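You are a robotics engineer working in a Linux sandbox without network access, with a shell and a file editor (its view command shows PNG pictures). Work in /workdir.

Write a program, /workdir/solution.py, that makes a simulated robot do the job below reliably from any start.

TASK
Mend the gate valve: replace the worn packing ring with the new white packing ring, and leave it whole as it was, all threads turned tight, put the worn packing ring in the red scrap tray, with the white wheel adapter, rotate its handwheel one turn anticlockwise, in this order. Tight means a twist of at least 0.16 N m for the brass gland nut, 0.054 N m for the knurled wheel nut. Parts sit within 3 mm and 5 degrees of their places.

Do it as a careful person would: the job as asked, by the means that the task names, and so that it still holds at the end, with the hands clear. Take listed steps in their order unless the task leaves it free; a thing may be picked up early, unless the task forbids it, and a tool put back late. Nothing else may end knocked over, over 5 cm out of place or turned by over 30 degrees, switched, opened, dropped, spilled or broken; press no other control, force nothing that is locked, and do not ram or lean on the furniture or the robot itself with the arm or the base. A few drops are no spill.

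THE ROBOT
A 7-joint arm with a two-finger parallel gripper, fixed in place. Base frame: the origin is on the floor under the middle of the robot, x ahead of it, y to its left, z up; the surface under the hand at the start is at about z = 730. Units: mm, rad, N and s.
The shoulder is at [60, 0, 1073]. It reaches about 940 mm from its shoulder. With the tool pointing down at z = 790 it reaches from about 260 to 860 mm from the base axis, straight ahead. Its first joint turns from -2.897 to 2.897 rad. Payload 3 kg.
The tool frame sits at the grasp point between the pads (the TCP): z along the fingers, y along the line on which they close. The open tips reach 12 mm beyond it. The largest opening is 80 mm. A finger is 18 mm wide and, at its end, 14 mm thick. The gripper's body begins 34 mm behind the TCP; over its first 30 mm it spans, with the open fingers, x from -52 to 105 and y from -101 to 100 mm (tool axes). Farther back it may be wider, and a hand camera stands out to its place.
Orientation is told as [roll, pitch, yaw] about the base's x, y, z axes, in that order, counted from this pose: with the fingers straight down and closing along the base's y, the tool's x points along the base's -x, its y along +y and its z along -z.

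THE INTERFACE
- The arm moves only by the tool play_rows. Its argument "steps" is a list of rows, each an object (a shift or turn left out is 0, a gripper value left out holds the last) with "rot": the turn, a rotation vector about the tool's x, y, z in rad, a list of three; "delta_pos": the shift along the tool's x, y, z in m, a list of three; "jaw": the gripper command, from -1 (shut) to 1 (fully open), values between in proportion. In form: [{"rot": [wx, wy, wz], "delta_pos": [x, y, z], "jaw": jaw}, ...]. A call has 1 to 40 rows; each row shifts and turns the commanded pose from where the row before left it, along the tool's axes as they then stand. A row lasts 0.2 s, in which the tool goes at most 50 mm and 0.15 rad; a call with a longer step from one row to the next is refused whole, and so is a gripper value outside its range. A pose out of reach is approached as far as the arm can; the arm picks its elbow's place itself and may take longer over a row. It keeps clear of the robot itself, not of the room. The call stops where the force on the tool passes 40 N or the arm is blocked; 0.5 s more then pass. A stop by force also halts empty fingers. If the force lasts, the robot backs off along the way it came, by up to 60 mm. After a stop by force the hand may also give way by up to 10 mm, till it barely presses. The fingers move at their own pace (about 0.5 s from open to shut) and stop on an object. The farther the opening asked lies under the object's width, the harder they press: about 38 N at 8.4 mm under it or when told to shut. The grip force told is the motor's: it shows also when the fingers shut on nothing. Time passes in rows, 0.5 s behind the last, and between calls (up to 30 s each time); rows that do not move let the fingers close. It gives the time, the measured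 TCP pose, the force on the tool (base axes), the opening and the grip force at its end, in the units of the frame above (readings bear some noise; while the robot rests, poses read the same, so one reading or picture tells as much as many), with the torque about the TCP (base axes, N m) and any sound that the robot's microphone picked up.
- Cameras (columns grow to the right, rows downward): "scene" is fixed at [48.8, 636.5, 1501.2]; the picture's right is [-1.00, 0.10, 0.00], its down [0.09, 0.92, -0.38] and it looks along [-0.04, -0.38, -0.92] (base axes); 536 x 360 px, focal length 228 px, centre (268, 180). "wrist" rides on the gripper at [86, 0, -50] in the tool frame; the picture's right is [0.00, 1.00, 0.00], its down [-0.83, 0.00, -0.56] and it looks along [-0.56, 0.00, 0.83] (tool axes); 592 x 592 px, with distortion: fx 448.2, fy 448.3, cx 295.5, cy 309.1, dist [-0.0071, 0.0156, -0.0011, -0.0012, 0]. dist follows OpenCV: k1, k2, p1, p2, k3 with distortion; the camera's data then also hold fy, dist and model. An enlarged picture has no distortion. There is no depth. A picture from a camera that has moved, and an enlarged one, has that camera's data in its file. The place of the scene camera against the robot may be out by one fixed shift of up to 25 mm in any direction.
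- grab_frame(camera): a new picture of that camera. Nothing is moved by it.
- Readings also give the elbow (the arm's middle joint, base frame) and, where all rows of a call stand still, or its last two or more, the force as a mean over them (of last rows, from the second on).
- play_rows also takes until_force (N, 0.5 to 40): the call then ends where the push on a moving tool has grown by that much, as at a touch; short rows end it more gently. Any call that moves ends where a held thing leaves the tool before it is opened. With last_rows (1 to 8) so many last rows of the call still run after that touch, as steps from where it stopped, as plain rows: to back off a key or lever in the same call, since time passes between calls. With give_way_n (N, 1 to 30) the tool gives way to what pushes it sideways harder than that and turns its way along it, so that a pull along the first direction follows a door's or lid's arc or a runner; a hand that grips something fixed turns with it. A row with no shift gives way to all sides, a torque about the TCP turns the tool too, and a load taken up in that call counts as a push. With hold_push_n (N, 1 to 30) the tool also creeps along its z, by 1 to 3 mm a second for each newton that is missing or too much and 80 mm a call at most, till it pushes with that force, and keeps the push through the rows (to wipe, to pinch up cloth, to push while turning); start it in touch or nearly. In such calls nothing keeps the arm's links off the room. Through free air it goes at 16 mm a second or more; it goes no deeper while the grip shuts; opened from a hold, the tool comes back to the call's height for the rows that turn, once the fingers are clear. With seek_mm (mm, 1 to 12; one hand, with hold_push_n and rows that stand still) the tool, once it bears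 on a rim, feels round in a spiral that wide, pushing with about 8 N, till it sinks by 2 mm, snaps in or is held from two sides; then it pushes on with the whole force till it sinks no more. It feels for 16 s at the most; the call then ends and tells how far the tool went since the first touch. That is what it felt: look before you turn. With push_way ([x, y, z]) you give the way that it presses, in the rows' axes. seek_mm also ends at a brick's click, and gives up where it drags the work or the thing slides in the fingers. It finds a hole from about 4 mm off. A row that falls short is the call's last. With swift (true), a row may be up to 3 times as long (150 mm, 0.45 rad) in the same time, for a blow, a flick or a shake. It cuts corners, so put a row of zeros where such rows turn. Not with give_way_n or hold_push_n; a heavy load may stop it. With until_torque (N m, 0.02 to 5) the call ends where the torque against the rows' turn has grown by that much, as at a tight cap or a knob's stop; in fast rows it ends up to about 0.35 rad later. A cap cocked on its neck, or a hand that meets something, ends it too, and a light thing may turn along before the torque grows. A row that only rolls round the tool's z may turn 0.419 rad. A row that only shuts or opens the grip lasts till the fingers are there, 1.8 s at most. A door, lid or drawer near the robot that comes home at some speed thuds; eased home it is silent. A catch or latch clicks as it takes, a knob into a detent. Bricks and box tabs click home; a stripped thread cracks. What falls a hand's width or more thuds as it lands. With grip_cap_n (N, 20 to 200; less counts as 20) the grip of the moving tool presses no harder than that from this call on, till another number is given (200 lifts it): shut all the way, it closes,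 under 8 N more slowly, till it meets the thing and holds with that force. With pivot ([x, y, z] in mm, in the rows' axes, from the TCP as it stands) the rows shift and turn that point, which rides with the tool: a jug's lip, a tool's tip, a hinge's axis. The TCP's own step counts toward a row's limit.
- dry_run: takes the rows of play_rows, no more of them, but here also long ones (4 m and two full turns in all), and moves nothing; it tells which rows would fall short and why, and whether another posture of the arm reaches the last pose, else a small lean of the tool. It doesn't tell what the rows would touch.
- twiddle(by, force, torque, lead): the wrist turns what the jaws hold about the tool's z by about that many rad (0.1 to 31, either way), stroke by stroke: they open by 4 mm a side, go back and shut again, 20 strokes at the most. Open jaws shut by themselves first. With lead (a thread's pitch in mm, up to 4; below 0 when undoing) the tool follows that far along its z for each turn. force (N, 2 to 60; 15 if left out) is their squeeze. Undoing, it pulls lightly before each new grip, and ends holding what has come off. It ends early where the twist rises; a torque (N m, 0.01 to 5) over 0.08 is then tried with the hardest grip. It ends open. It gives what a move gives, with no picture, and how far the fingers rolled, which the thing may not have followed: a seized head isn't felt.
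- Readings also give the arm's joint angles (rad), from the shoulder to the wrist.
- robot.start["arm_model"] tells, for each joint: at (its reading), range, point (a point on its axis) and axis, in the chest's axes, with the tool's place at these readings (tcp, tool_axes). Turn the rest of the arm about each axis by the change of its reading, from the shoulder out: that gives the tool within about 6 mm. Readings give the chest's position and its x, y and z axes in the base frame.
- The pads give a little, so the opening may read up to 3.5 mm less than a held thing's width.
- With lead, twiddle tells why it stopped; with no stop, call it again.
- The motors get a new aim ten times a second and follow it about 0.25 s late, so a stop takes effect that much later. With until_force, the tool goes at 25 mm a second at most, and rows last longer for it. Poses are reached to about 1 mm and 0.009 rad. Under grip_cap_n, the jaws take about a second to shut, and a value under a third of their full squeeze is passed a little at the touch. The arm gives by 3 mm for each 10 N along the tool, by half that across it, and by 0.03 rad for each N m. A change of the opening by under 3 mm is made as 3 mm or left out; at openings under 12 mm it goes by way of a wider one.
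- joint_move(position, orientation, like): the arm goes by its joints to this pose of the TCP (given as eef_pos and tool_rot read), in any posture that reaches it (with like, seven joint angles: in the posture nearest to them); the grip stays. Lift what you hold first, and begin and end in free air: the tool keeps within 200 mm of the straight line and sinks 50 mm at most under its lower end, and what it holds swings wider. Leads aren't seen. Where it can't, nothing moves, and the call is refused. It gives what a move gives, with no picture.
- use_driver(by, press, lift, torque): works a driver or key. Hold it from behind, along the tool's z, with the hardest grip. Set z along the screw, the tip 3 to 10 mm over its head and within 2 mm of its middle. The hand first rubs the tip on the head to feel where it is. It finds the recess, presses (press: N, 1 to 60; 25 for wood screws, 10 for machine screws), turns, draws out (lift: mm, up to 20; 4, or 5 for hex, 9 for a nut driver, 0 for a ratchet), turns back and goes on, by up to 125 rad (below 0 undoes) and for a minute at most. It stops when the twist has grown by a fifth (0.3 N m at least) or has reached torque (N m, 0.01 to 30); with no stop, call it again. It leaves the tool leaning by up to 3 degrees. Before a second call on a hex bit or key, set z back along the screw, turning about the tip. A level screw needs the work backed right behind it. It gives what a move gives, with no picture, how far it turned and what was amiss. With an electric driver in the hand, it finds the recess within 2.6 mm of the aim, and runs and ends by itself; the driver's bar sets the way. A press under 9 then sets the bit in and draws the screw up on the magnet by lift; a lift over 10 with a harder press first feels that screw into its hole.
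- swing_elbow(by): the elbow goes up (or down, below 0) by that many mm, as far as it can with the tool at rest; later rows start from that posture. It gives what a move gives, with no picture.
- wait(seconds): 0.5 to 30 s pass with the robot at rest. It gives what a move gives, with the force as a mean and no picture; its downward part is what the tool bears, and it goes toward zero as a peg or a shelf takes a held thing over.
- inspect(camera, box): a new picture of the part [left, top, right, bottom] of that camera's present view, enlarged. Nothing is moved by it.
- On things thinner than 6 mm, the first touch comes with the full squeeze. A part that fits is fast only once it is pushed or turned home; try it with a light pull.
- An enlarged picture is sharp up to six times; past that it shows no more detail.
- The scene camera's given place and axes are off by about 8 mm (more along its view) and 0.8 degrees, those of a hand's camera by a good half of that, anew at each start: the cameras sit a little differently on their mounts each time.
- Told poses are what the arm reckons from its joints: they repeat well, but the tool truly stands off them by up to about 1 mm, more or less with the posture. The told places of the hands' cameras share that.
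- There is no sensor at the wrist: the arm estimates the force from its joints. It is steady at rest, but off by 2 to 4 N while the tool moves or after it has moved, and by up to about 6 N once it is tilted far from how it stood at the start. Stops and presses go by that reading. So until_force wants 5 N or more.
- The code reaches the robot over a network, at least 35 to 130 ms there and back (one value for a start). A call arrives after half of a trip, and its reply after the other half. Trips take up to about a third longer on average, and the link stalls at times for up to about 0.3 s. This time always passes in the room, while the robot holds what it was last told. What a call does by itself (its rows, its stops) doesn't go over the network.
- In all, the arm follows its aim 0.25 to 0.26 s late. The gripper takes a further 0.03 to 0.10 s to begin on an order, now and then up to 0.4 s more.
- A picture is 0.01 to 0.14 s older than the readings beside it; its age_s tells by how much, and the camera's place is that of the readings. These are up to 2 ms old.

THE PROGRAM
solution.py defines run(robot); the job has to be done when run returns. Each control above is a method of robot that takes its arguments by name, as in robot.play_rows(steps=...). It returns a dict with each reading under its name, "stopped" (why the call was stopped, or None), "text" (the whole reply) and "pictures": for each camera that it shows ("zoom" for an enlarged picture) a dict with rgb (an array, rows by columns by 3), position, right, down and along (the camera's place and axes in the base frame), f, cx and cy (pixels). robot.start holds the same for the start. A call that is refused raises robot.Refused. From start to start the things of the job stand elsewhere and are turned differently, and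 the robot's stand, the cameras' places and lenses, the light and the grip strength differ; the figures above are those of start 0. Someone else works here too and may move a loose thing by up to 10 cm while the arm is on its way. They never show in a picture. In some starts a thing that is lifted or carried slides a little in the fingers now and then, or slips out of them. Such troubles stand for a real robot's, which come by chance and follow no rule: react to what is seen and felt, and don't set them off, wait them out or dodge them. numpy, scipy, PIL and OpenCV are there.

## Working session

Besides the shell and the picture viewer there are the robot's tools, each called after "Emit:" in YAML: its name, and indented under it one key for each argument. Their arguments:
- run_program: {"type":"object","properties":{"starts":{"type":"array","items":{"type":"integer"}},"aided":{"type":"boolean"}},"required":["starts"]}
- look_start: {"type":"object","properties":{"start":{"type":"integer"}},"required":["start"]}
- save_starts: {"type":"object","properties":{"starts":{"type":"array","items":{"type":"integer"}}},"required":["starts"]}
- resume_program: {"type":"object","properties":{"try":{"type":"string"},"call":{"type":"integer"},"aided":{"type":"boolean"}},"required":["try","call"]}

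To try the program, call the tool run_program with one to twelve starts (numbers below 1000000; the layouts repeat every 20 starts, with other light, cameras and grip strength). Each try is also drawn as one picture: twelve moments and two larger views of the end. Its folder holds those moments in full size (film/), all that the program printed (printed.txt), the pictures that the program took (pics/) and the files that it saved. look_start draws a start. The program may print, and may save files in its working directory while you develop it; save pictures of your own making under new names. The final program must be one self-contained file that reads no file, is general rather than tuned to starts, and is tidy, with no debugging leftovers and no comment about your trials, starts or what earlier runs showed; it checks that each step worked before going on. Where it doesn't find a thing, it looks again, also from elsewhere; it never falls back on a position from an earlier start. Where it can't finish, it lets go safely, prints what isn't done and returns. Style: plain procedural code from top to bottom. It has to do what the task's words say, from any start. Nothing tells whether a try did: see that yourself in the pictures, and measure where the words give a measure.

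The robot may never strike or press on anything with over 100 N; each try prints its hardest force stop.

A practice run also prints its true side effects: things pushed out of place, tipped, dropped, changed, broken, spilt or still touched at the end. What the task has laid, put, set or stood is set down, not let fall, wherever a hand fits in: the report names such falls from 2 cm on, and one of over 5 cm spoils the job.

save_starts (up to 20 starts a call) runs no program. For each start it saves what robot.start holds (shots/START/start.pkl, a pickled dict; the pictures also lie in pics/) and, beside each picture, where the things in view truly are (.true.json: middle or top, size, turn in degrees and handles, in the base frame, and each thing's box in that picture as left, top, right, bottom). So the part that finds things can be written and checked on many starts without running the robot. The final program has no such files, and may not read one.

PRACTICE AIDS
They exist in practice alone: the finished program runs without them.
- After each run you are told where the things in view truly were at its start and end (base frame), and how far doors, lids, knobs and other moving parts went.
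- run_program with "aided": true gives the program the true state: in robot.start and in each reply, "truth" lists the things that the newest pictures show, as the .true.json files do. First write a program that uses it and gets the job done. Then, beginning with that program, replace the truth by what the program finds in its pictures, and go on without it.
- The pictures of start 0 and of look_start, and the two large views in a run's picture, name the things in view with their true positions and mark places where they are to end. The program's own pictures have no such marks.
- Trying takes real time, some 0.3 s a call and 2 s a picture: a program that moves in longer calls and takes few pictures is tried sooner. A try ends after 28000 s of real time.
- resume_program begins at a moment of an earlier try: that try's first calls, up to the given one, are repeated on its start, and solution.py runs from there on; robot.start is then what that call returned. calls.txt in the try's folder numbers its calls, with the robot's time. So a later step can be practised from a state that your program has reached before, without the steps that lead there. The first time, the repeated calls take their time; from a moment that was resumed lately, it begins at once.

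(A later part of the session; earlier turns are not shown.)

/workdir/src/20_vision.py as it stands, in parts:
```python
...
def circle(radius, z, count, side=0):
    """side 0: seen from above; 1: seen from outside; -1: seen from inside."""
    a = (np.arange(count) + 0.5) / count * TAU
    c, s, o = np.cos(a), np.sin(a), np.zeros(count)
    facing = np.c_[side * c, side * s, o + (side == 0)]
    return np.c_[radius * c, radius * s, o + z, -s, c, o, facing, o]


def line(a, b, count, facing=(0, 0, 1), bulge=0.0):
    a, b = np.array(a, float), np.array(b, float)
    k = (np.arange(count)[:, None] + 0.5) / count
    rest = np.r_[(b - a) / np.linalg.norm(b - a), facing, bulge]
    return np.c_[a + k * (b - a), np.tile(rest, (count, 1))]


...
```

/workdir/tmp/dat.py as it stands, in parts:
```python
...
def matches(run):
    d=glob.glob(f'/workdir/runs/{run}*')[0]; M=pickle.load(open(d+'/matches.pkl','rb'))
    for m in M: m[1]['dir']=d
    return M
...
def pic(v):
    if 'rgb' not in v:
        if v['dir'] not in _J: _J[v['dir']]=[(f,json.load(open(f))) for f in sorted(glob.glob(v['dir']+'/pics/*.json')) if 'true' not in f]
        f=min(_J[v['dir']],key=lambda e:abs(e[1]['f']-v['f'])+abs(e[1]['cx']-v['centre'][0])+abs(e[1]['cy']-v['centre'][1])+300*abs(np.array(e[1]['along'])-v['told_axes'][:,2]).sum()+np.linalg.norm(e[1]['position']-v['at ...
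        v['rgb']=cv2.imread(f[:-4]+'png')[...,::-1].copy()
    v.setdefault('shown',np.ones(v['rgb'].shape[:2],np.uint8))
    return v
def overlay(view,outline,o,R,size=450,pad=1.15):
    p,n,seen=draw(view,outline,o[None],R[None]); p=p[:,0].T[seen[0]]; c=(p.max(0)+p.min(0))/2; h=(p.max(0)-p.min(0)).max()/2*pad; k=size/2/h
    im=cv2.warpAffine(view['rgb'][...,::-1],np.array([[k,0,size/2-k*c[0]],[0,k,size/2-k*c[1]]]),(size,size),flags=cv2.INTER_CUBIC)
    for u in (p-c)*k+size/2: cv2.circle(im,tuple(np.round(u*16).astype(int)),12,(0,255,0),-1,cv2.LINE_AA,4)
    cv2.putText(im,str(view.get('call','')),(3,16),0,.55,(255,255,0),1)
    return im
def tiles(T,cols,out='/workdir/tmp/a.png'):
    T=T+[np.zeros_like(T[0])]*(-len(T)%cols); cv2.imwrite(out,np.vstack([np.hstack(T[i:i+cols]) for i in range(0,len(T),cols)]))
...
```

```bash
cd /workdir && cat src/50_job.py
```

```text
# ---------------------------------------------------------------- handling

def close_in(job, to, thing):
    """Lowers the open hand over a thing to the place for gripping it."""
    settle(job)
    if feel_down(job, to[2], pace=4):
        if job.at[2] > to[2] + 2:
            raise Mishap(f"the hand met something on its way to the {thing.name}")
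        go(job, job.at + UP * 2.0)
    settle(job)


def fetch(job, thing):
    """Picks a thing up from the bench, looking again just before the grip."""
    opening = thing.width + 20
    for _ in range(4):
        shifts = (0, 10, -10, 20, -20) if thing is job.adapter else (0,)
        places = [thing.at + thing.axes @ [shift, 0, thing.hold] for shift in shifts]
        at, axes = best_grip(job, thing, places, opening, obstacles(job, thing))
        offset, turn = (at - thing.at) @ thing.axes + UP * 8 * axes[2, 0], thing.axes.T @ axes
        hover(job, at, axes)
        open_to(job, opening)
        if sight_on_bench(job, thing, thing.at, thing.axes, (8, 8, 4), turn=0.3):
            first = thing.at
            at = first + thing.axes @ offset
            travel(job, over(job, at, max(first[2] - job.bench + 22, 42)), thing.axes @ turn)
            if sight_on_bench(job, thing, first, thing.axes, (3, 3, 3)):
                at += (thing.at - first) * [0.5, 0.5, 1]
                go(job, np.r_[at[:2], job.aim[2]], thing.axes @ turn)
                close_in(job, at, thing)
                grip(job, thing)
                thing.home = thing.home or (over(job, thing.at, 0), heading(thing.axes))
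                return rise(job)
        search(job, thing)
    raise Mishap(f"the {thing.name} does not stay where it is seen")


def present(job, top, yaw):
    """Holds the thing in the hand upright, with the middle of its top at a place."""
    thing = job.held
    for looked in range(4):
        if looked:
            sight_in_hand(job)
        axes = thing.axes if tilt(thing.axes) > 0.035 else spin(heading(thing.axes))
        if looked and thing not in (job.wheel, job.adapter):
            yaw = heading(thing.axes)
        elif looked:
            yaw += TAU / 6 * round(wrap(heading(thing.axes) - yaw) / (TAU / 6))
        turn = spin(yaw) @ axes.T
        turn = stretch(job, top + turn @ (job.at - thing.at), turn @ job.aim_axes) @ turn
        to = top + turn @ (job.at - thing.at)
        small = np.linalg.norm(to - job.at) < 1.5 and Rotation.from_matrix(turn).magnitude() < 0.04
        travel(job, to, turn @ job.aim_axes)
        settle(job)
        if looked and small:
            return
    raise Mishap(f"the {thing.name} does not keep still in the fingers")


def set_down(job, place, yaw, opening):
    """Stands the held thing on the surface at place, by touch, and lets go."""
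    thing = job.held
    present(job, place + UP * (thing.height + 32), yaw)
    standing = job.aim[2] - 32
    if feel_down(job, standing + 4 + thing.radius * tilt(thing.axes), pace=5):
        raise Mishap(f"the hand met something while setting the {thing.name} down")
    feel_down(job, standing - 2.5, pace=0.7, force=6)
    open_to(job, opening)
    thing.at, thing.axes = np.r_[thing.at[:2], place[2] + thing.height], spin(heading(thing.axes))
    thing.mounted = False
    rise(job)


def hand_lean(job):
    return np.arcsin(job.aim_axes[2, 0])


def park(job):
    """Sets the held thing down on a patch of bench that is seen to be bare."""
    thing = job.held
    for _ in range(TRIES):
        lean = hand_lean(job) if hand_lean(job) > 0.2 else 0.0
        place, yaw = parking_place(job, thing, lean)
        travel(job, over(job, place, TRAVEL + 40), spin(yaw - heading(job.aim_axes)) @ job.aim_axes)
        view = look(job)
        patch = lattice(place, thing.radius + 28, 4)
        taken = patch[sample(view, ~coloured(view, "wood"), patch) > 0]
        if len(taken) < 4:
            return set_down(job, place, heading(thing.axes), thing.width + 16)
        job.elbow_room[apart(job.cells, taken.mean(0)) < 70] = 0
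    raise Mishap(f"there is no room to set the {thing.name} down")


def reach_for(job, part, wrist=0.0):
    """Puts the open fingers round a part on the stem."""
    lean = part.lean if part.at[2] < job.bench + part.seat + 4 else 0.0
    hold = 8.3 if lean else part.hold
    at = np.r_[job.valve[:2], part.at[2] + hold]
    yaw = yaws_for(job, at, part, wrist)[0]
    open_to(job, part.width + 20)
    travel(job, over(job, at, max(STEM_TIP + 25, at[2] - job.bench + 15)), hand(yaw, lean))
    go(job, at + UP * 15, pace=10)
    close_in(job, at, part)


def unscrew(job, nut):
    """Undoes a nut by half turns till it follows a light pull, and keeps hold of it."""
    reach_for(job, nut, wrist=-0.8)
    for _ in range(10):
        grip(job, nut)
        swing(job, np.pi, climb=nut.lead / 2, pace=0.35)
        level = job.at[2]
        go(job, job.aim + UP * 3.5)
        if job.at[2] > level + 2.2:
            return
        go(job, job.aim - UP * 3.5)
        open_to(job, nut.width + 13)
        swing(job, -np.pi, pace=0.4)
        settle(job)
    raise Mishap(f"the {nut.name} has not come off its thread")


def lift_off(job, part):
    """Takes a part that has been sighted on the stem."""
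    if part.lead:
        unscrew(job, part)
    else:
        reach_for(job, part)
        grip(job, part)
    free = STEM_TIP + 6 + part.height + job.at[2] - part.at[2]
    go(job, over(job, job.aim, max(free, job.aim[2] - job.bench + 20)), pace=4)
    part.mounted = False
    sight_in_hand(job)


def pick_up(job, thing):
    """Takes a thing from the stem or from the bench, wherever it is."""
    if thing.mounted and sight_on_stem(job, thing):
        return lift_off(job, thing)
    if thing.mounted:
        search(job, thing)
    fetch(job, thing)


def press(job, force, **options):
    """Pushes along the fingers with a steady force and eases off again; returns what is heard."""
    note(job, job.robot.play_rows(steps=[{}] * 8, hold_push_n=force, **options), own_motion=True)
    heard = job.reading.get("heard") or ""
    check_hold(job)
    if "passed its limit" not in (job.reading["stopped"] or ""):
        job.aim = job.at + job.axes[:, 2] * GIVE * force
        follow(job, [(job.at, job.aim_axes)])
    return heard


def thread_on(job, yaw):
    """Lowers the held part along the stem as far as it is to go, feeling for the way where it catches."""
    part = job.held
    clear = max(STEM_TIP, job.nut.seat * job.nut.mounted) + 4 + part.height
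    for _ in range(3):
        present(job, over(job, job.valve, clear), yaw)
        above = job.aim[2]
        goal = max(above - clear + part.seat + part.rest, job.bench + STEM_TIP + PALM + 3.5)
        if not feel_down(job, goal + 3, pace=2):
            feel_down(job, goal - 1.5 * (part.rest > 0), pace=0.8, force=7)
        for _ in range(3):
            if job.at[2] > goal + 1.8:
                press(job, 7, seek_mm=2.5)
        if job.at[2] < goal + 1.8:
            if part is not job.wheel or any("snap" in press(job, force) for force in (25, 30)):
                return
        go(job, np.r_[job.aim[:2], above], pace=4)
    raise Mishap(f"the {part.name} does not go onto the stem")


def tighten(job, part):
    for _ in range(4):
        reach_for(job, part)
        reading = job.robot.twiddle(by=21.0, force=part.pinch, lead=part.lead, torque=part.torque)
        stop = note(job, reading, own_motion=True) or ""
        open_to(job, part.width + 20)
        rise(job)
        if not sight_on_stem(job, part):
            raise Mishap(f"the {part.name} is no longer seen on the stem")
        if "torque asked for" in stop:
            return
    raise Mishap(f"the {part.name} does not get tight")


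def height_error(job, part):
    return part.at[2] - job.bench - part.seat


# ---------------------------------------------------------------- the steps of the job

def get_bearings(job):
    open_to(job, 80)
    find_valve(job)
    calibrate(job)
    if not sight_on_stem(job, job.crown):
        raise Mishap("the handwheel is not seen")
    job.shut = heading(job.crown.axes)
    find_plate(job)
    survey(job)


def take_off(job, part):
    if not (part.mounted and sight_on_stem(job, part)):
        return search(job, part)
    seen = heading(part.axes)
    lift_off(job, part)
    if part is job.wheel:
        job.square = seen + TAU / 6 * round(wrap(heading(part.axes) - seen) / (TAU / 6))
    park(job)


def put_on(job, part):
    if not (part.mounted and sight_on_stem(job, part)) or height_error(job, part) > part.rest + 1.5:
        pick_up(job, part)
        yaw = bearing(job, job.valve) - heading(job.aim_axes) + heading(part.axes)
        if part is job.wheel:
            fits = within_range(job, job.valve, job.square - heading(part.axes) + heading(job.aim_axes))
            yaw = job.square if fits else job.square + np.pi
        thread_on(job, yaw)
        open_to(job, part.width + 16)
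        part.mounted = True
        rise(job)
        if not sight_on_stem(job, part) or height_error(job, part) > part.rest + 1.5:
            raise Mishap(f"the {part.name} does not sit in its place")
    if part.lead:
        tighten(job, part)
        if height_error(job, part) > 1.2:
            lift_off(job, part)
            raise Mishap(f"the {part.name} jammed before it was home")


def sight_tray(job):
    tray = job.tray
    hover(job, within_reach(job, tray.at), hand(bearing(job, tray.at)), higher=60)
    return sight_on_bench(job, tray, tray.at, tray.axes, (12, 12, 4), turn=0.2)


def scrap(job, ring):
    tray = job.tray
    if not sight_tray(job):
        search(job, tray)
    fetch(job, ring)
    if not sight_tray(job):
        raise Mishap("the scrap tray is no longer where it was")
    floor = over(job, tray.at, 4)
    places = [floor + tray.axes @ [x, y, ring.height + ring.hold] for x, y in product((0, 18, -18), (0, 12, -12))]
    at, axes = best_grip(job, ring, places, ring.width + 10, obstacles(job, tray))
    yaw = heading(axes) - heading(job.aim_axes) + heading(ring.axes)
    set_down(job, np.r_[at[:2], floor[2]], yaw, ring.width + 10)
    if not (sight(job, ring, ring.at, ring.axes, (8, 8, 3)) and sight_tray(job)
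            and (abs((ring.at - tray.at) @ tray.axes)[:2] < (46, 36)).all()):
        raise Mishap("the worn packing ring is not seen in the scrap tray")


def stroke(job, angle):
    """Drives the handwheel round with the seated adapter, and keeps count of its turn."""
    before = heading(job.axes)
    try:
        swing(job, angle)
    finally:
        went = wrap(heading(job.axes) - before - angle / 2) + angle / 2
        job.turned += went


def take_again(job, angle):
    """Lets go of the seated adapter and takes it again with the hand turned by angle."""
    adapter, z = job.held, job.aim[2]
    open_to(job, adapter.width + 20)
    adapter.mounted = True
    rise(job)
    swing(job, angle)
    close_in(job, np.r_[job.aim[:2], z], adapter)
    grip(job, adapter)
    adapter.mounted = False


def turn_missing(job):
    """What is left of the one turn, going by the count and by how the wheel's lobes are seen to stand."""
    if not sight_on_stem(job, job.crown):
        raise Mishap("the handwheel is not seen")
    job.turned += wrap(heading(job.crown.axes) - job.shut - job.turned, TAU / 6)
    return TAU - job.turned


def put_back(job, thing):
    place, yaw = thing.home
    if not within_range(job, place, yaw - heading(thing.axes) + heading(job.aim_axes)):
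        yaw += thing.symmetry
    set_down(job, place, yaw, thing.width + 20)
    if not sight_on_bench(job, thing, thing.at, thing.axes, (8, 8, 4), turn=0.3):
        raise Mishap(f"the {thing.name} is not seen where it was put")


def turn_wheel(job, adapter):
    if adapter.home and (adapter.mounted or apart(adapter.at, adapter.home[0]) > 15):
        pick_up(job, adapter)
        put_back(job, adapter)
    missing = turn_missing(job)
    if abs(missing) < TURN_TOLERANCE:
        return
    way = np.sign(missing)
    pick_up(job, adapter)
    yaw = bearing(job, job.valve) + np.mean(WRIST_RANGE) - way * 1.6 - heading(job.aim_axes) + heading(adapter.axes)
    thread_on(job, yaw + wrap(heading(job.crown.axes) - yaw, TAU / 6))
    swing(job, way * PLAY)
    while abs(TAU - job.turned) > 2:
        stroke(job, way * min(abs(TAU - job.turned), np.pi))
        take_again(job, -way * np.pi)
    stroke(job, TAU - job.turned)
    swing(job, -way * PLAY)
    go(job, job.aim + UP * 32, pace=4)
    put_back(job, adapter)
    if abs(turn_missing(job)) > TURN_TOLERANCE:
        raise Mishap("the handwheel has not gone round by just one turn")


def recover(job):
    """Brings the hand up, empty; what it held is set down on the bench."""
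    for _ in range(3):
        try:
            if job.held is None or job.held.mounted:
                open_to(job, min(80, job.reading["width"] + 12))
            rise(job)
            if job.held:
                park(job)
            return True
        except (Mishap, job.robot.Refused) as mishap:
            print(f"While recovering: {mishap}.")
    return job.held is None


def begin(robot):
    job = SimpleNamespace(robot=robot, held=None, valve=None, bench=BENCH, white=np.array([0.07, 0.08]),
                          turned=0.0, **describe_things())
    note(job, robot.start, own_motion=True)
    job.shoulder = np.add(robot.start["chest position"], robot.start["arm_model"]["point"][0])
    job.lens = robot.start["pictures"]["wrist"]
    told_axes = picture_axes(job.lens)
    job.lens_axes = job.axes.T @ told_axes
    job.mount = np.r_[(job.lens["position"] - job.at) @ told_axes, 0, 0, 0]
    return job


def plan(job):
    steps = [("find the valve and the things", get_bearings)]
    steps += [(f"take the {part.name} off", take_off, part)
              for part in (job.nut, job.wheel, job.gland, job.collar, job.worn)]
    steps += [(f"put the {part.name} on", put_on, part)
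              for part in (job.new, job.collar, job.gland, job.wheel, job.nut)]
    steps += [("put the worn packing ring in the scrap tray", scrap, job.worn),
              ("turn the handwheel", turn_wheel, job.adapter)]
    return steps


def carry_out(job, name, step, *things):
    for _ in range(TRIES):
        try:
            step(job, *things)
            return True
        except (Mishap, job.robot.Refused) as mishap:
            print(f"Trouble with '{name}': {mishap}.")
            if not recover(job):
                break
    return False


def run(robot):
    job = begin(robot)
    steps = plan(job)
    while steps and carry_out(job, *steps[0]):
        steps.pop(0)
    if steps:
        print("Not done: " + "; ".join(step[0] for step in steps) + ".")
    else:
        print("The job is done.")
```

```bash
cd /workdir && cat src/90_dev.py tmp/build.py tmp/ed.py tmp/lg.sh tmp/dat.py tmp/mont.py tmp/e3.py tmp/falls.py; ls runs | tail -40; nproc
```

```text
# ================================================================ development wrapper
import pickle as _pk, time as _tm, traceback as _tb, base64 as _b64, zlib as _zl
np.set_printoptions(precision=2, suppress=True, linewidth=200)
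_TR = []; _KEY = dict(nut='knurled', wheel='handwheel', crown='handwheel', gland='gland nut', collar='gland ring', worn='worn', new='white packing', adapter='adapter', tray='tray')
_T = {}; _L = []; _M = []; _C = [0]
def _log(*a):
    _L.append(f"[{_C[0]}] " + " ".join(str(x) for x in a))
class _Proxy:
    def __init__(s, r): s.r = r; s.Refused = r.Refused; s.start = r.start
    def __getattr__(s, n):
        f = getattr(s.r, n)
        def call(**k):
            _C[0] += 1; t = _tm.time(); r = f(**k); _T[n] = _T.get(n, 0) + _tm.time() - t
            if n in ('inspect', 'grab_frame'): _TR[:] = r.get('truth') or []
            if n in ('play_rows', 'twiddle', 'wait', 'swing_elbow') and (r.get('stopped') or r.get('heard') or n in ('twiddle', 'swing_elbow') or 'grip_cap_n' in k or 'hold_push_n' in k):
                _log('   ', n, {a: b for a, b in k.items() if a != 'steps'}, 't', r['time'], r['eef_pos'], r['tool_rot'], 'F', r['contact_force'], 'Tz', r['ft_torque'][2], 'w', r['width'], r.get('heard') or '', r.get('fingers rolled') or '', r.get('strokes') or '', np.round(r['joint angles'], 1) if n != 'play_rows' else '', 'stop:', (r['stopped'] or '')[:(60 if 'changed by' in (r['stopped'] or '') else 250)])
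            return r
        return call
_match, _look, _run, _carry = match, look, run, carry_out
_names = {}
def look(job, points=None):
    v = _look(job, points); v['call'] = _C[0]; v['tcp'] = job.at.copy(); v['truth'] = list(_TR); v['held'] = job.held.name if job.held else None
    return v
def match(view, outline, origin, span, axes=np.eye(3), grain=0.13):
    t = _tm.time(); r = _match(view, outline, origin, span, axes, grain); n = _names.get(id(outline), '?')
    e = np.degrees(Rotation.from_matrix(r[1]).as_euler('xyz'))
    _log('match', n, 'HELD' if view.get('held') else '', 'score %.2f' % r[2], r[0], 'd', r[0] - origin, 'rpy', e.round(1), 'span', np.array(span)[[0, 2, 3]], '%.1fs' % (_tm.time() - t), *[('TRUE', x['centre'][:2], x.get('foot_top_z'), x.get('yaw'), x.get('tilt')) for x in _TR if _KEY.get(n, '?') in x['name'] and 'centre' in x], *[('STEM', x['now']) for x in _TR if 'now' in x and n in ('wheel', 'crown')])
    _M.append((n, {k: v for k, v in view.items() if k not in ('rgb', 'shown')}, np.array(origin), np.array(span), axes, r))
    return r
def _wrap(name):
    f = globals()[name]
    def g(job, *a, **k):
        _log(name, *[getattr(x, 'name', x if isinstance(x, (float, int, np.ndarray)) and np.size(x) < 4 else '') for x in a])
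        r = f(job, *a, **k)
        if name == 'solve_mount': _L.pop(); _log('mount', job.mount[:3], job.mount[3:] * 100, job.nut.at, 'err %.2f' % r)
        if name == 'turn_missing': _log('missing deg', np.degrees(r))
        if name == 'map_bench': _pk.dump((job.cells, job.elbow_room, job.strangers, obstacles(job, None)), open('map.pkl', 'wb'))
        return r
    globals()[name] = g
for _n in ('fetch', 'park', 'search', 'thread_on', 'tighten', 'lift_off', 'set_down', 'solve_mount', 'map_bench', 'recover', 'survey', 'unscrew', 'stroke', 'put_back', 'turn_missing'):
    _wrap(_n)
def print(*a):
    import builtins; _log('PRINT', *a); builtins.print(*a)
def carry_out(job, name, step, *things):
    _log('STEP', name, 't', job.reading['time'], np.round(job.reading['joint angles'], 1))
    state = {k: v for k, v in vars(job).items() if k not in ('robot', 'reading')}
    state['lens'] = dict(job.lens, rgb=np.zeros_like(job.lens['rgb']))
    open('state_%02d.z' % _C[1], 'wb').write(_zl.compress(_pk.dumps((_C[0], _C[1], state)))); _C[1] += 1
    if _STOP is not None and _C[1] > _STOP: raise SystemError('dev stop')
    return _carry(job, name, step, *things)
def run(robot):
    _L.clear(); _M.clear(); _C[:] = [0, 0]; robot = _Proxy(robot); t = _tm.time()
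    try:
        if _STATE:
            _C[0], _C[1], state = _pk.loads(_zl.decompress(_b64.b64decode(_STATE)))
            fresh = describe_things()
            for k, v in fresh.items():
                vars(state[k]).update({a: b for a, b in vars(v).items() if a not in ('at', 'axes', 'mounted', 'home') or a not in vars(state[k])})
            job = SimpleNamespace(robot=robot, **state); job.reading = dict(robot.start); _C[0] += 1
            aim = job.aim, job.aim_axes; note(job, robot.r.wait(seconds=0.5)); job.aim, job.aim_axes = aim
        else:
            job = begin(robot)
        for k, v in vars(job).items():
            if isinstance(v, SimpleNamespace):
                v.outline = v.outline.copy(); _names[id(v.outline)] = k
        if _EXTRA: return globals()[_EXTRA](job)
        steps = plan(job)[_C[1]:]
        while steps and carry_out(job, *steps[0]): steps.pop(0)
        print('DONE' if not steps else 'NOT DONE ' + steps[0][0], 'sim', job.reading['time'], 'calls', _C[0], 'real %.0f' % (_tm.time() - t))
    except SystemError: pass
    except Exception: print(_tb.format_exc()[-900:])
    finally:
        _log({k: round(v) for k, v in _T.items()}); open('log.txt', 'w').write('\n'.join(_L) + '\n'); _pk.dump(_M, open('matches.pkl', 'wb'))
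import sys,glob,base64,zlib,pickle,argparse
p=argparse.ArgumentParser(); p.add_argument('--final',action='store_true'); p.add_argument('--stop',type=int); p.add_argument('--state'); p.add_argument('--extra'); p.add_argument('--patch'); a=p.parse_args()
s=''.join(open(f).read() for f in sorted(glob.glob('/workdir/src/[1-8]*.py')))
if not a.final:
    st=''
    if a.state:
        run,k=a.state.split(':'); f=glob.glob(f'/workdir/runs/{run}*/state_{int(k):02d}.z')[0]; b=open(f,'rb').read(); st=base64.b64encode(b).decode(); print(f,'resume at call',pickle.loads(zlib.decompress(b))[0])
    s+=open('/workdir/src/90_dev.py').read()+f'\n_STOP={a.stop}\n_STATE={st!r}\n_EXTRA={"extra" if a.extra else None!r}\n'
    if a.extra: s+=open(a.extra).read()
    if a.patch: s+=open(a.patch).read()
open('/workdir/solution.py','w').write(s); compile(s,'solution.py','exec'); print(len(s.splitlines()),'lines')
def sub(f,a,b,n=1):
    s=open(f).read(); assert s.count(a)>=1,(f,a); assert n==0 or s.count(a)==n,(f,a,s.count(a)); open(f,'w').write(s.replace(a,b))
def rep(f,start,end,new):
    s=open(f).read(); i=s.index(start); j=s.index(end,i+1) if end else len(s); open(f,'w').write(s[:i]+new+s[j:])
H,V,A,K,J,D=['/workdir/src/'+n for n in('10_head.py','20_vision.py','30_arm.py','40_look.py','50_job.py','90_dev.py')]
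#!/bin/bash
# usage: lg.sh rundir from-pattern [to-pattern]
sed -n "/$2/,${3:+/}${3:-\$}${3:+/}p" /workdir/runs/$1*/log.txt | grep "^\[" | grep -v "^\[[0-9]*\] \(park\|set_down\|lift_off\|turn_missing\)" | sed "s/rpy/r/; s/play_rows//; s/stopped in row/row/; s/the force on the tool changed by as much.*/F/; s/or is held from two.*//; s/span \[[^]]*\] [0-9.]*s//; s/('STEM', 0.0)//g; s/('STEM', -0.0)//g; s/  */ /g; s/'//g" | cut -c1-${W:-260}
import sys,glob,pickle,json,time
exec(''.join(open(f).read() for f in sorted(glob.glob('/workdir/src/[1-8]*.py'))))
np.set_printoptions(precision=2,suppress=True,linewidth=200)
TH=describe_things()
def matches(run):
    d=glob.glob(f'/workdir/runs/{run}*')[0]; M=pickle.load(open(d+'/matches.pkl','rb'))
    for m in M: m[1]['dir']=d
    return M
_J={}
def pic(v):
    if 'rgb' not in v:
        if v['dir'] not in _J: _J[v['dir']]=[(f,json.load(open(f))) for f in sorted(glob.glob(v['dir']+'/pics/*.json')) if 'true' not in f]
        f=min(_J[v['dir']],key=lambda e:abs(e[1]['f']-v['f'])+abs(e[1]['cx']-v['centre'][0])+abs(e[1]['cy']-v['centre'][1])+300*abs(np.array(e[1]['along'])-v['told_axes'][:,2]).sum()+np.linalg.norm(e[1]['position']-v['at'])*.2+.002*abs(int(e[0].split('/')[-1].split('_')[0])-1.05*v['call']))[0]
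        v['rgb']=cv2.imread(f[:-4]+'png')[...,::-1].copy()
    v.setdefault('shown',np.ones(v['rgb'].shape[:2],np.uint8))
    return v
def overlay(view,outline,o,R,size=450,pad=1.15):
    p,n,seen=draw(view,outline,o[None],R[None]); p=p[:,0].T[seen[0]]; c=(p.max(0)+p.min(0))/2; h=(p.max(0)-p.min(0)).max()/2*pad; k=size/2/h
    im=cv2.warpAffine(view['rgb'][...,::-1],np.array([[k,0,size/2-k*c[0]],[0,k,size/2-k*c[1]]]),(size,size),flags=cv2.INTER_CUBIC)
    for u in (p-c)*k+size/2: cv2.circle(im,tuple(np.round(u*16).astype(int)),12,(0,255,0),-1,cv2.LINE_AA,4)
    cv2.putText(im,str(view.get('call','')),(3,16),0,.55,(255,255,0),1)
    return im
def tiles(T,cols,out='/workdir/tmp/a.png'):
    T=T+[np.zeros_like(T[0])]*(-len(T)%cols); cv2.imwrite(out,np.vstack([np.hstack(T[i:i+cols]) for i in range(0,len(T),cols)]))
def fit(make,g0,obs,grain=.13,reaches=(.25,.2,.17),fixed=()):
    """obs: (view, origin, axes, sigma6) -- pose priors in mm / rad"""
    g=np.array(g0,float); P=[match(v,make(g),o,[2,2,2,*(np.array(sg[3:])>0)*.08],R,grain)[:2] for v,o,R,sg in obs]
    for reach in reaches:
        E=[edge_points(o[0],make(g),*p,max(1.5,reach*o[0]['f']/np.linalg.norm(o[0]['at']-p[0]))) for o,p in zip(obs,P)]
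        def poses(x): return [placed(*p,x[6*i:6*i+6]*np.r_[1,1,1,(np.array(o[3][3:])>0)*.1]) for i,(p,o) in enumerate(zip(P,obs))]
        w=np.ones(len(g))*.3; w[list(fixed)]=1000
        def res(x): 
            m=make(g+x[:len(g)]); ps=poses(x[len(g):]); return np.concatenate([misses(o[0],m[e[1]],*p,e[0]) for o,p,e in zip(obs,ps,E)]+[(p[0]-o[1])/o[3][:3]*2 for o,p in zip(obs,ps)]+[x[:len(g)]*w,x[len(g):]*.05])
        x=least_squares(res,np.zeros(len(g)+6*len(obs)),loss='soft_l1',f_scale=.8).x; P=poses(x[len(g):]); g=g+x[:len(g)]
    print('shape',np.round(g,3).tolist())
    for o in obs:
        r=match(o[0],make(g),o[1],[2,2,3,*(np.array(o[3][3:])>0)*.08],o[2],grain); print('   ',o[0]['call'],r[0]-o[1],'%.2f'%r[2])
    return g
def stem(v,at):
    g=circle(4.2,0,24)[:,:3]; hide(v,np.vstack([at+g,np.r_[at[:2],871]+.7*g])); return v
import sys,cv2,numpy as np,os
# usage: mont.py out cols size files...
out,cols,size=sys.argv[1],int(sys.argv[2]),int(sys.argv[3]); ims=[]
for f in sys.argv[4:]:
    a=cv2.imread(f); s=size/max(a.shape[:2]); a=cv2.resize(a,None,fx=s,fy=s,interpolation=cv2.INTER_AREA if s<1 else cv2.INTER_CUBIC)
    b=np.zeros((size,size,3),np.uint8); b[:a.shape[0],:a.shape[1]]=a[:size,:size]
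    p=f.split('/'); cv2.putText(b,(p[1] if len(p)>2 else '')+' '+os.path.basename(f)[:-4],(4,14),0,0.45,(0,255,0),1); ims.append(b)
while len(ims)%cols: ims.append(np.zeros_like(ims[0]))
cv2.imwrite(out,np.vstack([np.hstack(ims[i:i+cols]) for i in range(0,len(ims),cols)]))

def tru(job, tag):
    _log(tag, [(x['name'][:16], x.get('centre'), x.get('foot_top_z'), x.get('yaw'), x.get('tilt')) for x in _TR if any(k in x['name'] for k in ('knurled','handwheel','gland','worn','adapter'))])
def shots(job, tag):
    for along, across, turn in [(0, -70, 0), (260, -70, 0), (-260, -70, 0), (0, 90, 2.9)]:
        at = within_reach(job, over(job, job.valve + job.plate.axes @ [along, across, 0], OVERVIEW))
        travel(job, at, hand(heading(job.plate.axes) + TAU / 4 + turn))
        v = look(job); tru(job, tag); _V.append((tag, v))
_V = []
def let_fall(job, part, rng):
    side = rng.choice([-1, 1]); u = job.plate.axes[:, 1] * side
    d = rng.uniform(-1, 1) * (part.radius + 24)
    h = travel_height(job)
    axes = job.aim_axes
    travel(job, over(job, job.valve + u * (d - 75) + job.at - part.at, h), axes)
    step = ((u * 30) @ axes / 1000).tolist()
    job.held = None
    note(job, job.robot.play_rows(steps=[{'delta_pos': step}] * 2 + [{'delta_pos': step, 'jaw': 1.0}] * 3), True)
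    note(job, job.robot.wait(seconds=2))
    part.mounted = False; part.at = None
    _log('FALL', part.name, 'd %.0f' % d, 'side', side)
def extra(job):
    rng = np.random.default_rng(int(job.robot.start['pictures']['wrist']['rgb'].sum()))
    get_bearings(job)
    shots(job, 'REF')
    for part in (job.nut, job.wheel, job.gland, job.collar, job.worn):
        try:
            assert sight_on_stem(job, part); lift_off(job, part); let_fall(job, part, rng)
        except (Mishap, AssertionError) as e:
            _log('ERR', part.name, e); open_to(job, 80); rise(job); part.at = None; part.mounted = False; break
    shots(job, 'SMALL')
    try:
        fetch(job, job.adapter); let_fall(job, job.adapter, rng)
    except Mishap as e: _log('ERR', e)
    go(job, over(job, job.aim, 300))
    shots(job, 'ALL')
    _pk.dump((_V, job.valve, job.plate.axes, job.bench), open('views.pkl', 'wb'))
import re,glob,ast,sys,numpy as np,pickle
K={'wheel nut':'knurled','handwheel':'handw','gland nut':'gland nut','gland ring':'gland ring','worn packing ring':'worn','wheel adapter':'white wheel'}
rows=[]
for d in sorted(glob.glob(f'runs/{sys.argv[1]}_start*')):
    L=open(d+'/log.txt').read().splitlines(); V,valve,pa,bench=pickle.load(open(d+'/views.pkl','rb'))
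    T={}
    for tag,v in V:
        if tag=='ALL':
            for x in v['truth']:
                if 'centre' in x: T[x['name']]=x
    for l in L:
        m=re.search(r'FALL (.*) d (\S+) side (\S+)',l)
        if m:
            t=[x for n,x in T.items() if K[m[1]] in n]
            if t:
                x=t[0]; q=(np.array(x['centre'])-valve)@pa
                rows.append((m[1],int(m[2]),f"{d[-7:]} side {m[3]:>2} along {q[0]:5.0f} across {q[1]:5.0f} z {x['foot_top_z']} tilt {x.get('tilt')}"))
            else: rows.append((m[1],int(m[2]),d[-7:]+f' side {m[3]:>2} unseen'))
        if 'ERR' in l: print(d,l)
for r in sorted(rows): print(*r)
019_start3
019_start8
020_start15
020_start2
020_start28
020_start4
020_start8
020_start9
021_start8
022_start8
023_start8
024_start8
025_start8
026_start8
027_start8
028_start1
028_start2
028_start3
028_start8
029_start20
029_start21
029_start22
029_start23
029_start24
029_start25
029_start26
029_start27
029_start29
029_start30
029_start31
029_start36
030_start0
030_start1
030_start12
030_start13
030_start2
030_start6
030_start7
030_start9
031_start2
2
```

```bash
cd /workdir && W=200 tmp/lg.sh 029_start21 "turn the handwheel" | head -40; echo; W=200 tmp/lg.sh 029_start29 "turn the handwheel" | head -50
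```

```text
[613] STEP turn the handwheel t 877.8 [ 0.2 0.2 0.2 2.2 -0.1 0.8 0. ]
[615] match crown score 0.82 [445.22 79.87 859.06] d [-0.06 0.02 -0.58] r [ 0. 0. 29.5] (TRUE, [445.0, 80.0], [850.0, 861.0], -90.0, 0) 
[615] missing deg 360.08516805025783
[615] fetch wheel adapter
[618] match adapter score 0.89 [544.77 11.11 791.56] d [0.14 0.16 0.93] r [ 0. 0. 107.7] (TRUE, [545.0, 11.0], [730.0, 790.0], 108.0, 0)
[620] match adapter score 0.87 [545.24 10.68 791.51] d [ 0.65 -0.98 0.87] r [ 0. 0. 107.7] (TRUE, [545.0, 11.0], [730.0, 790.0], 108.0, 0)
[631] {grip_cap_n: 200} t 897.4 [550.7, -7.0, 778.8] [0.007, -0.002, 1.881] F [-2.1, -0.5, -1.4] Tz -0.01 w 13.6 stop: 
[633] thread_on -0.5317700461225229
[639] match adapter HELD score 0.49 [443.97 80.76 938.91] d [-0.76 0.69 0.72] r [ -0.7 -0. -31.1] (TRUE, [444.0, 80.0], [877.0, 938.0], -31.0, 1)
[640] match adapter HELD score 0.49 [443.88 80.83 938.98] d [-0.85 0.76 0.78] r [ -0.7 -0.2 -31.1] (TRUE, [444.0, 80.0], [877.0, 938.0], -31.0, 1)
[640] PRINT Trouble with turn the handwheel: the wheel adapter is not seen in the fingers.
[640] recover
[649] match adapter HELD score 0.53 [ 589.16 -104.79 823.27] d [-0.98 -0.13 0.77] r [-0.6 0.1 17.4] (TRUE, [589.0, -105.0], [762.0, 822.0], 17.0, 0)
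[656] {until_force: 6} t 927.1 [573.0, -110.9, 778.8] [-0.003, -0.002, 0.295] F [-0.1, 0.5, 0.0] Tz 0.16 w 13.6 stop: row 10: F
[660] fetch wheel adapter
[663] match adapter score 0.87 [ 591.17 -105.41 791.4 ] d [ 0.28 -0.03 0.77] r [ 0. 0. 16.9] (TRUE, [591.0, -105.0], [730.0, 790.0], 17.0, 0)
[665] match adapter score 0.88 [ 591.1 -105.45 791.45] d [-0.45 -0.14 0.82] r [ 0. 0. 16.9] (TRUE, [591.0, -105.0], [730.0, 790.0], 17.0, 0)
[676] {grip_cap_n: 200} t 947.4 [591.5, -105.3, 778.3] [-0.003, 0.0, 0.295] F [0.1, -1.6, -0.5] Tz -0.09 w 13.6 stop: 
[678] put_back wheel adapter
[685] match adapter HELD score 0.57 [545. 14.86 820.92] d [-0.37 2.54 -2.01] r [ 1.1 5.8 106.3] (TRUE, [545.0, 11.0], [762.0, 823.0], 108.0, 0)
[691] match adapter HELD score 0.51 [543.87 11.19 821.3 ] d [-0.95 -0.01 -0.6 ] r [ -2.6 -0.6 109.6] (TRUE, [545.0, 11.0], [759.0, 828.0], 109.0, 6)
[697] match adapter HELD score 0.52 [545.82 12.17 821.38] d [-0.14 0.21 -0.52] r [ 0.2 -0.3 107.6] (TRUE, [546.0, 11.0], [760.0, 828.0], 107.0, 6)
[700] PRINT Trouble with turn the handwheel: the wheel adapter does not keep still in the fingers.
[700] recover
[709] PRINT While recovering: there is no room to set the wheel adapter down.
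[715] PRINT While recovering: there is no room to set the wheel adapter down.
[721] PRINT While recovering: there is no room to set the wheel adapter down.
[721] PRINT NOT DONE turn the handwheel sim 976.3 calls 721 real 1277
[721] {: 882, grab_frame: 36, inspect: 104, swing_elbow: 6, wait: 16, twiddle: 197}

[614] STEP turn the handwheel t 882.7 [ 1. 0.3 0.2 1.9 -0.1 0.9 0.1]
[616] match crown score 0.81 [364.88 336.81 856.56] d [ 1.01 0.7 -2.59] r [ 0. 0. 14.1] (TRUE, [364.0, 336.0], [850.0, 861.0], -45.0, 0) 
[616] missing deg 360.17910251914964
[616] fetch wheel adapter
[619] match adapter score 0.93 [606.34 140.06 790.01] d [ 0.61 1.02 -0.14] r [0. 0. 5.8] (TRUE, [607.0, 140.0], [730.0, 790.0], 6.0, 0)
[621] match adapter score 0.89 [606.8 139.73 790.45] d [ 0.53 -0.32 0.3 ] r [0. 0. 5.9] (TRUE, [607.0, 140.0], [730.0, 790.0], 6.0, 0)
[629] {grip_cap_n: 200} t 899.6 [606.7, 140.1, 778.2] [0.002, -0.004, 0.099] F [-0.3, 0.6, -2.5] Tz 0.0 w 13.8 stop: 
[631] thread_on 0.24546658091740448
[637] match adapter HELD score 0.65 [363.9 337.03 936.85] d [-0.01 0.25 0. ] r [ 0. 0.6 13.4] (TRUE, [363.0, 337.0], [877.0, 937.0], 14.0, 0)
[645] stroke 3.141592653589793
[658] {grip_cap_n: 200} t 944.1 [363.1, 335.5, 896.2] [0.002, 0.0, 0.447] F [-0.3, -0.2, -1.9] Tz 0.01 w 13.6 stop: 
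[658] stroke 3.1371319286852772
[673] {grip_cap_n: 200} t 969.9 [363.9, 335.7, 896.0] [0.002, 0.002, 0.444] F [0.0, -0.7, -2.3] Tz -0.08 w 13.6 stop: 
[673] stroke 0.004948621507024242
[676] put_back wheel adapter
[683] match adapter HELD score 0.67 [608.32 138.6 822.11] d [ 1.05 -0.16 0.16] r [0. 1. 6.2] (TRUE, [607.0, 138.0], [763.0, 823.0], 7.0, 0)
[689] match adapter HELD score 0.66 [608.79 140.52 821.3 ] d [ 1.87 0.12 -1.01] r [0.2 4.5 6. ] (TRUE, [606.0, 140.0], [763.0, 823.0], 7.0, 0)
[695] match adapter HELD score 0.68 [605.25 139.76 823. ] d [-2.82 -0.21 1.58] r [-0.1 -4.1 5.9] (TRUE, [607.0, 140.0], [760.0, 826.0], 6.0, 4)
[700] PRINT Trouble with turn the handwheel: the wheel adapter does not keep still in the fingers.
[700] recover
[714] PRINT While recovering: there is no room to set the wheel adapter down.
[726] PRINT While recovering: there is no room to set the wheel adapter down.
[730] swing_elbow {by: 300} t 1025.3 [235.4, 671.4, 941.5] [-0.002, -0.005, 1.316] F [-0.7, -1.3, -3.7] Tz -0.08 w 13.6 [ 0.9 0.6 0.5 1.6 -0.3 1. 0.2] stop: 
[733] swing_elbow {by: 300} t 1028.0 [210.7, 676.3, 941.7] [-0.004, -0.005, 1.848] F [-0.7, 2.5, -3.7] Tz -0.17 w 13.6 [ 1. 0.6 0.5 1.6 -0.3 1. -0.3] stop: 
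[740] PRINT While recovering: there is no room to set the wheel adapter down.
[740] PRINT NOT DONE turn the handwheel sim 1040.4 calls 740 real 1350
[740] {: 932, grab_frame: 45, inspect: 111, swing_elbow: 9, wait: 7, twiddle: 199}
```

```bash
cd /workdir && cat > tmp/t1.py <<'EOF'
exec(open('/workdir/tmp/dat.py').read())
def ao():
    fin = [line([-28, 2.1 * s, -4.9], [28, 2.1 * s, -4.9], 20, (0, -s, 0.2), -4.9 * s) for s in (1, -1)]
    ends = [line([29.3 * s, -3, -4.9], [29.3 * s, 3, -4.9], 4, (-s, 0, 0.2), 4.9 * s) for s in (1, -1)]
    foot = [line([33.84*s,-6,-43],[33.84*s,6,-43],6,(s,0,0)) for s in (1,-1)]
    ups = [line([33.39*s,6.94*t,-43],[33.39*s,6.94*t,-31],6,(s,0,-.3)) for s in (1,-1) for t in (1,-1)]
    return np.vstack([circle(36, -44, 60), circle(36, -60, 40, 1), *fin, *ends,*foot,*ups])
T=[]
for r in ['029_start21','029_start29','029_start20','029_start23']:
    M=[m for m in matches(r) if m[0]=='adapter' and m[1]['held']]
    for m in M[:3]:
        v=pic(m[1]); 
        T.append(overlay(v,ao(),m[5][0],m[5][1],size=380,pad=1.05))
tiles(T,4)
EOF
python3 tmp/t1.py
```

```text
(no output)
```

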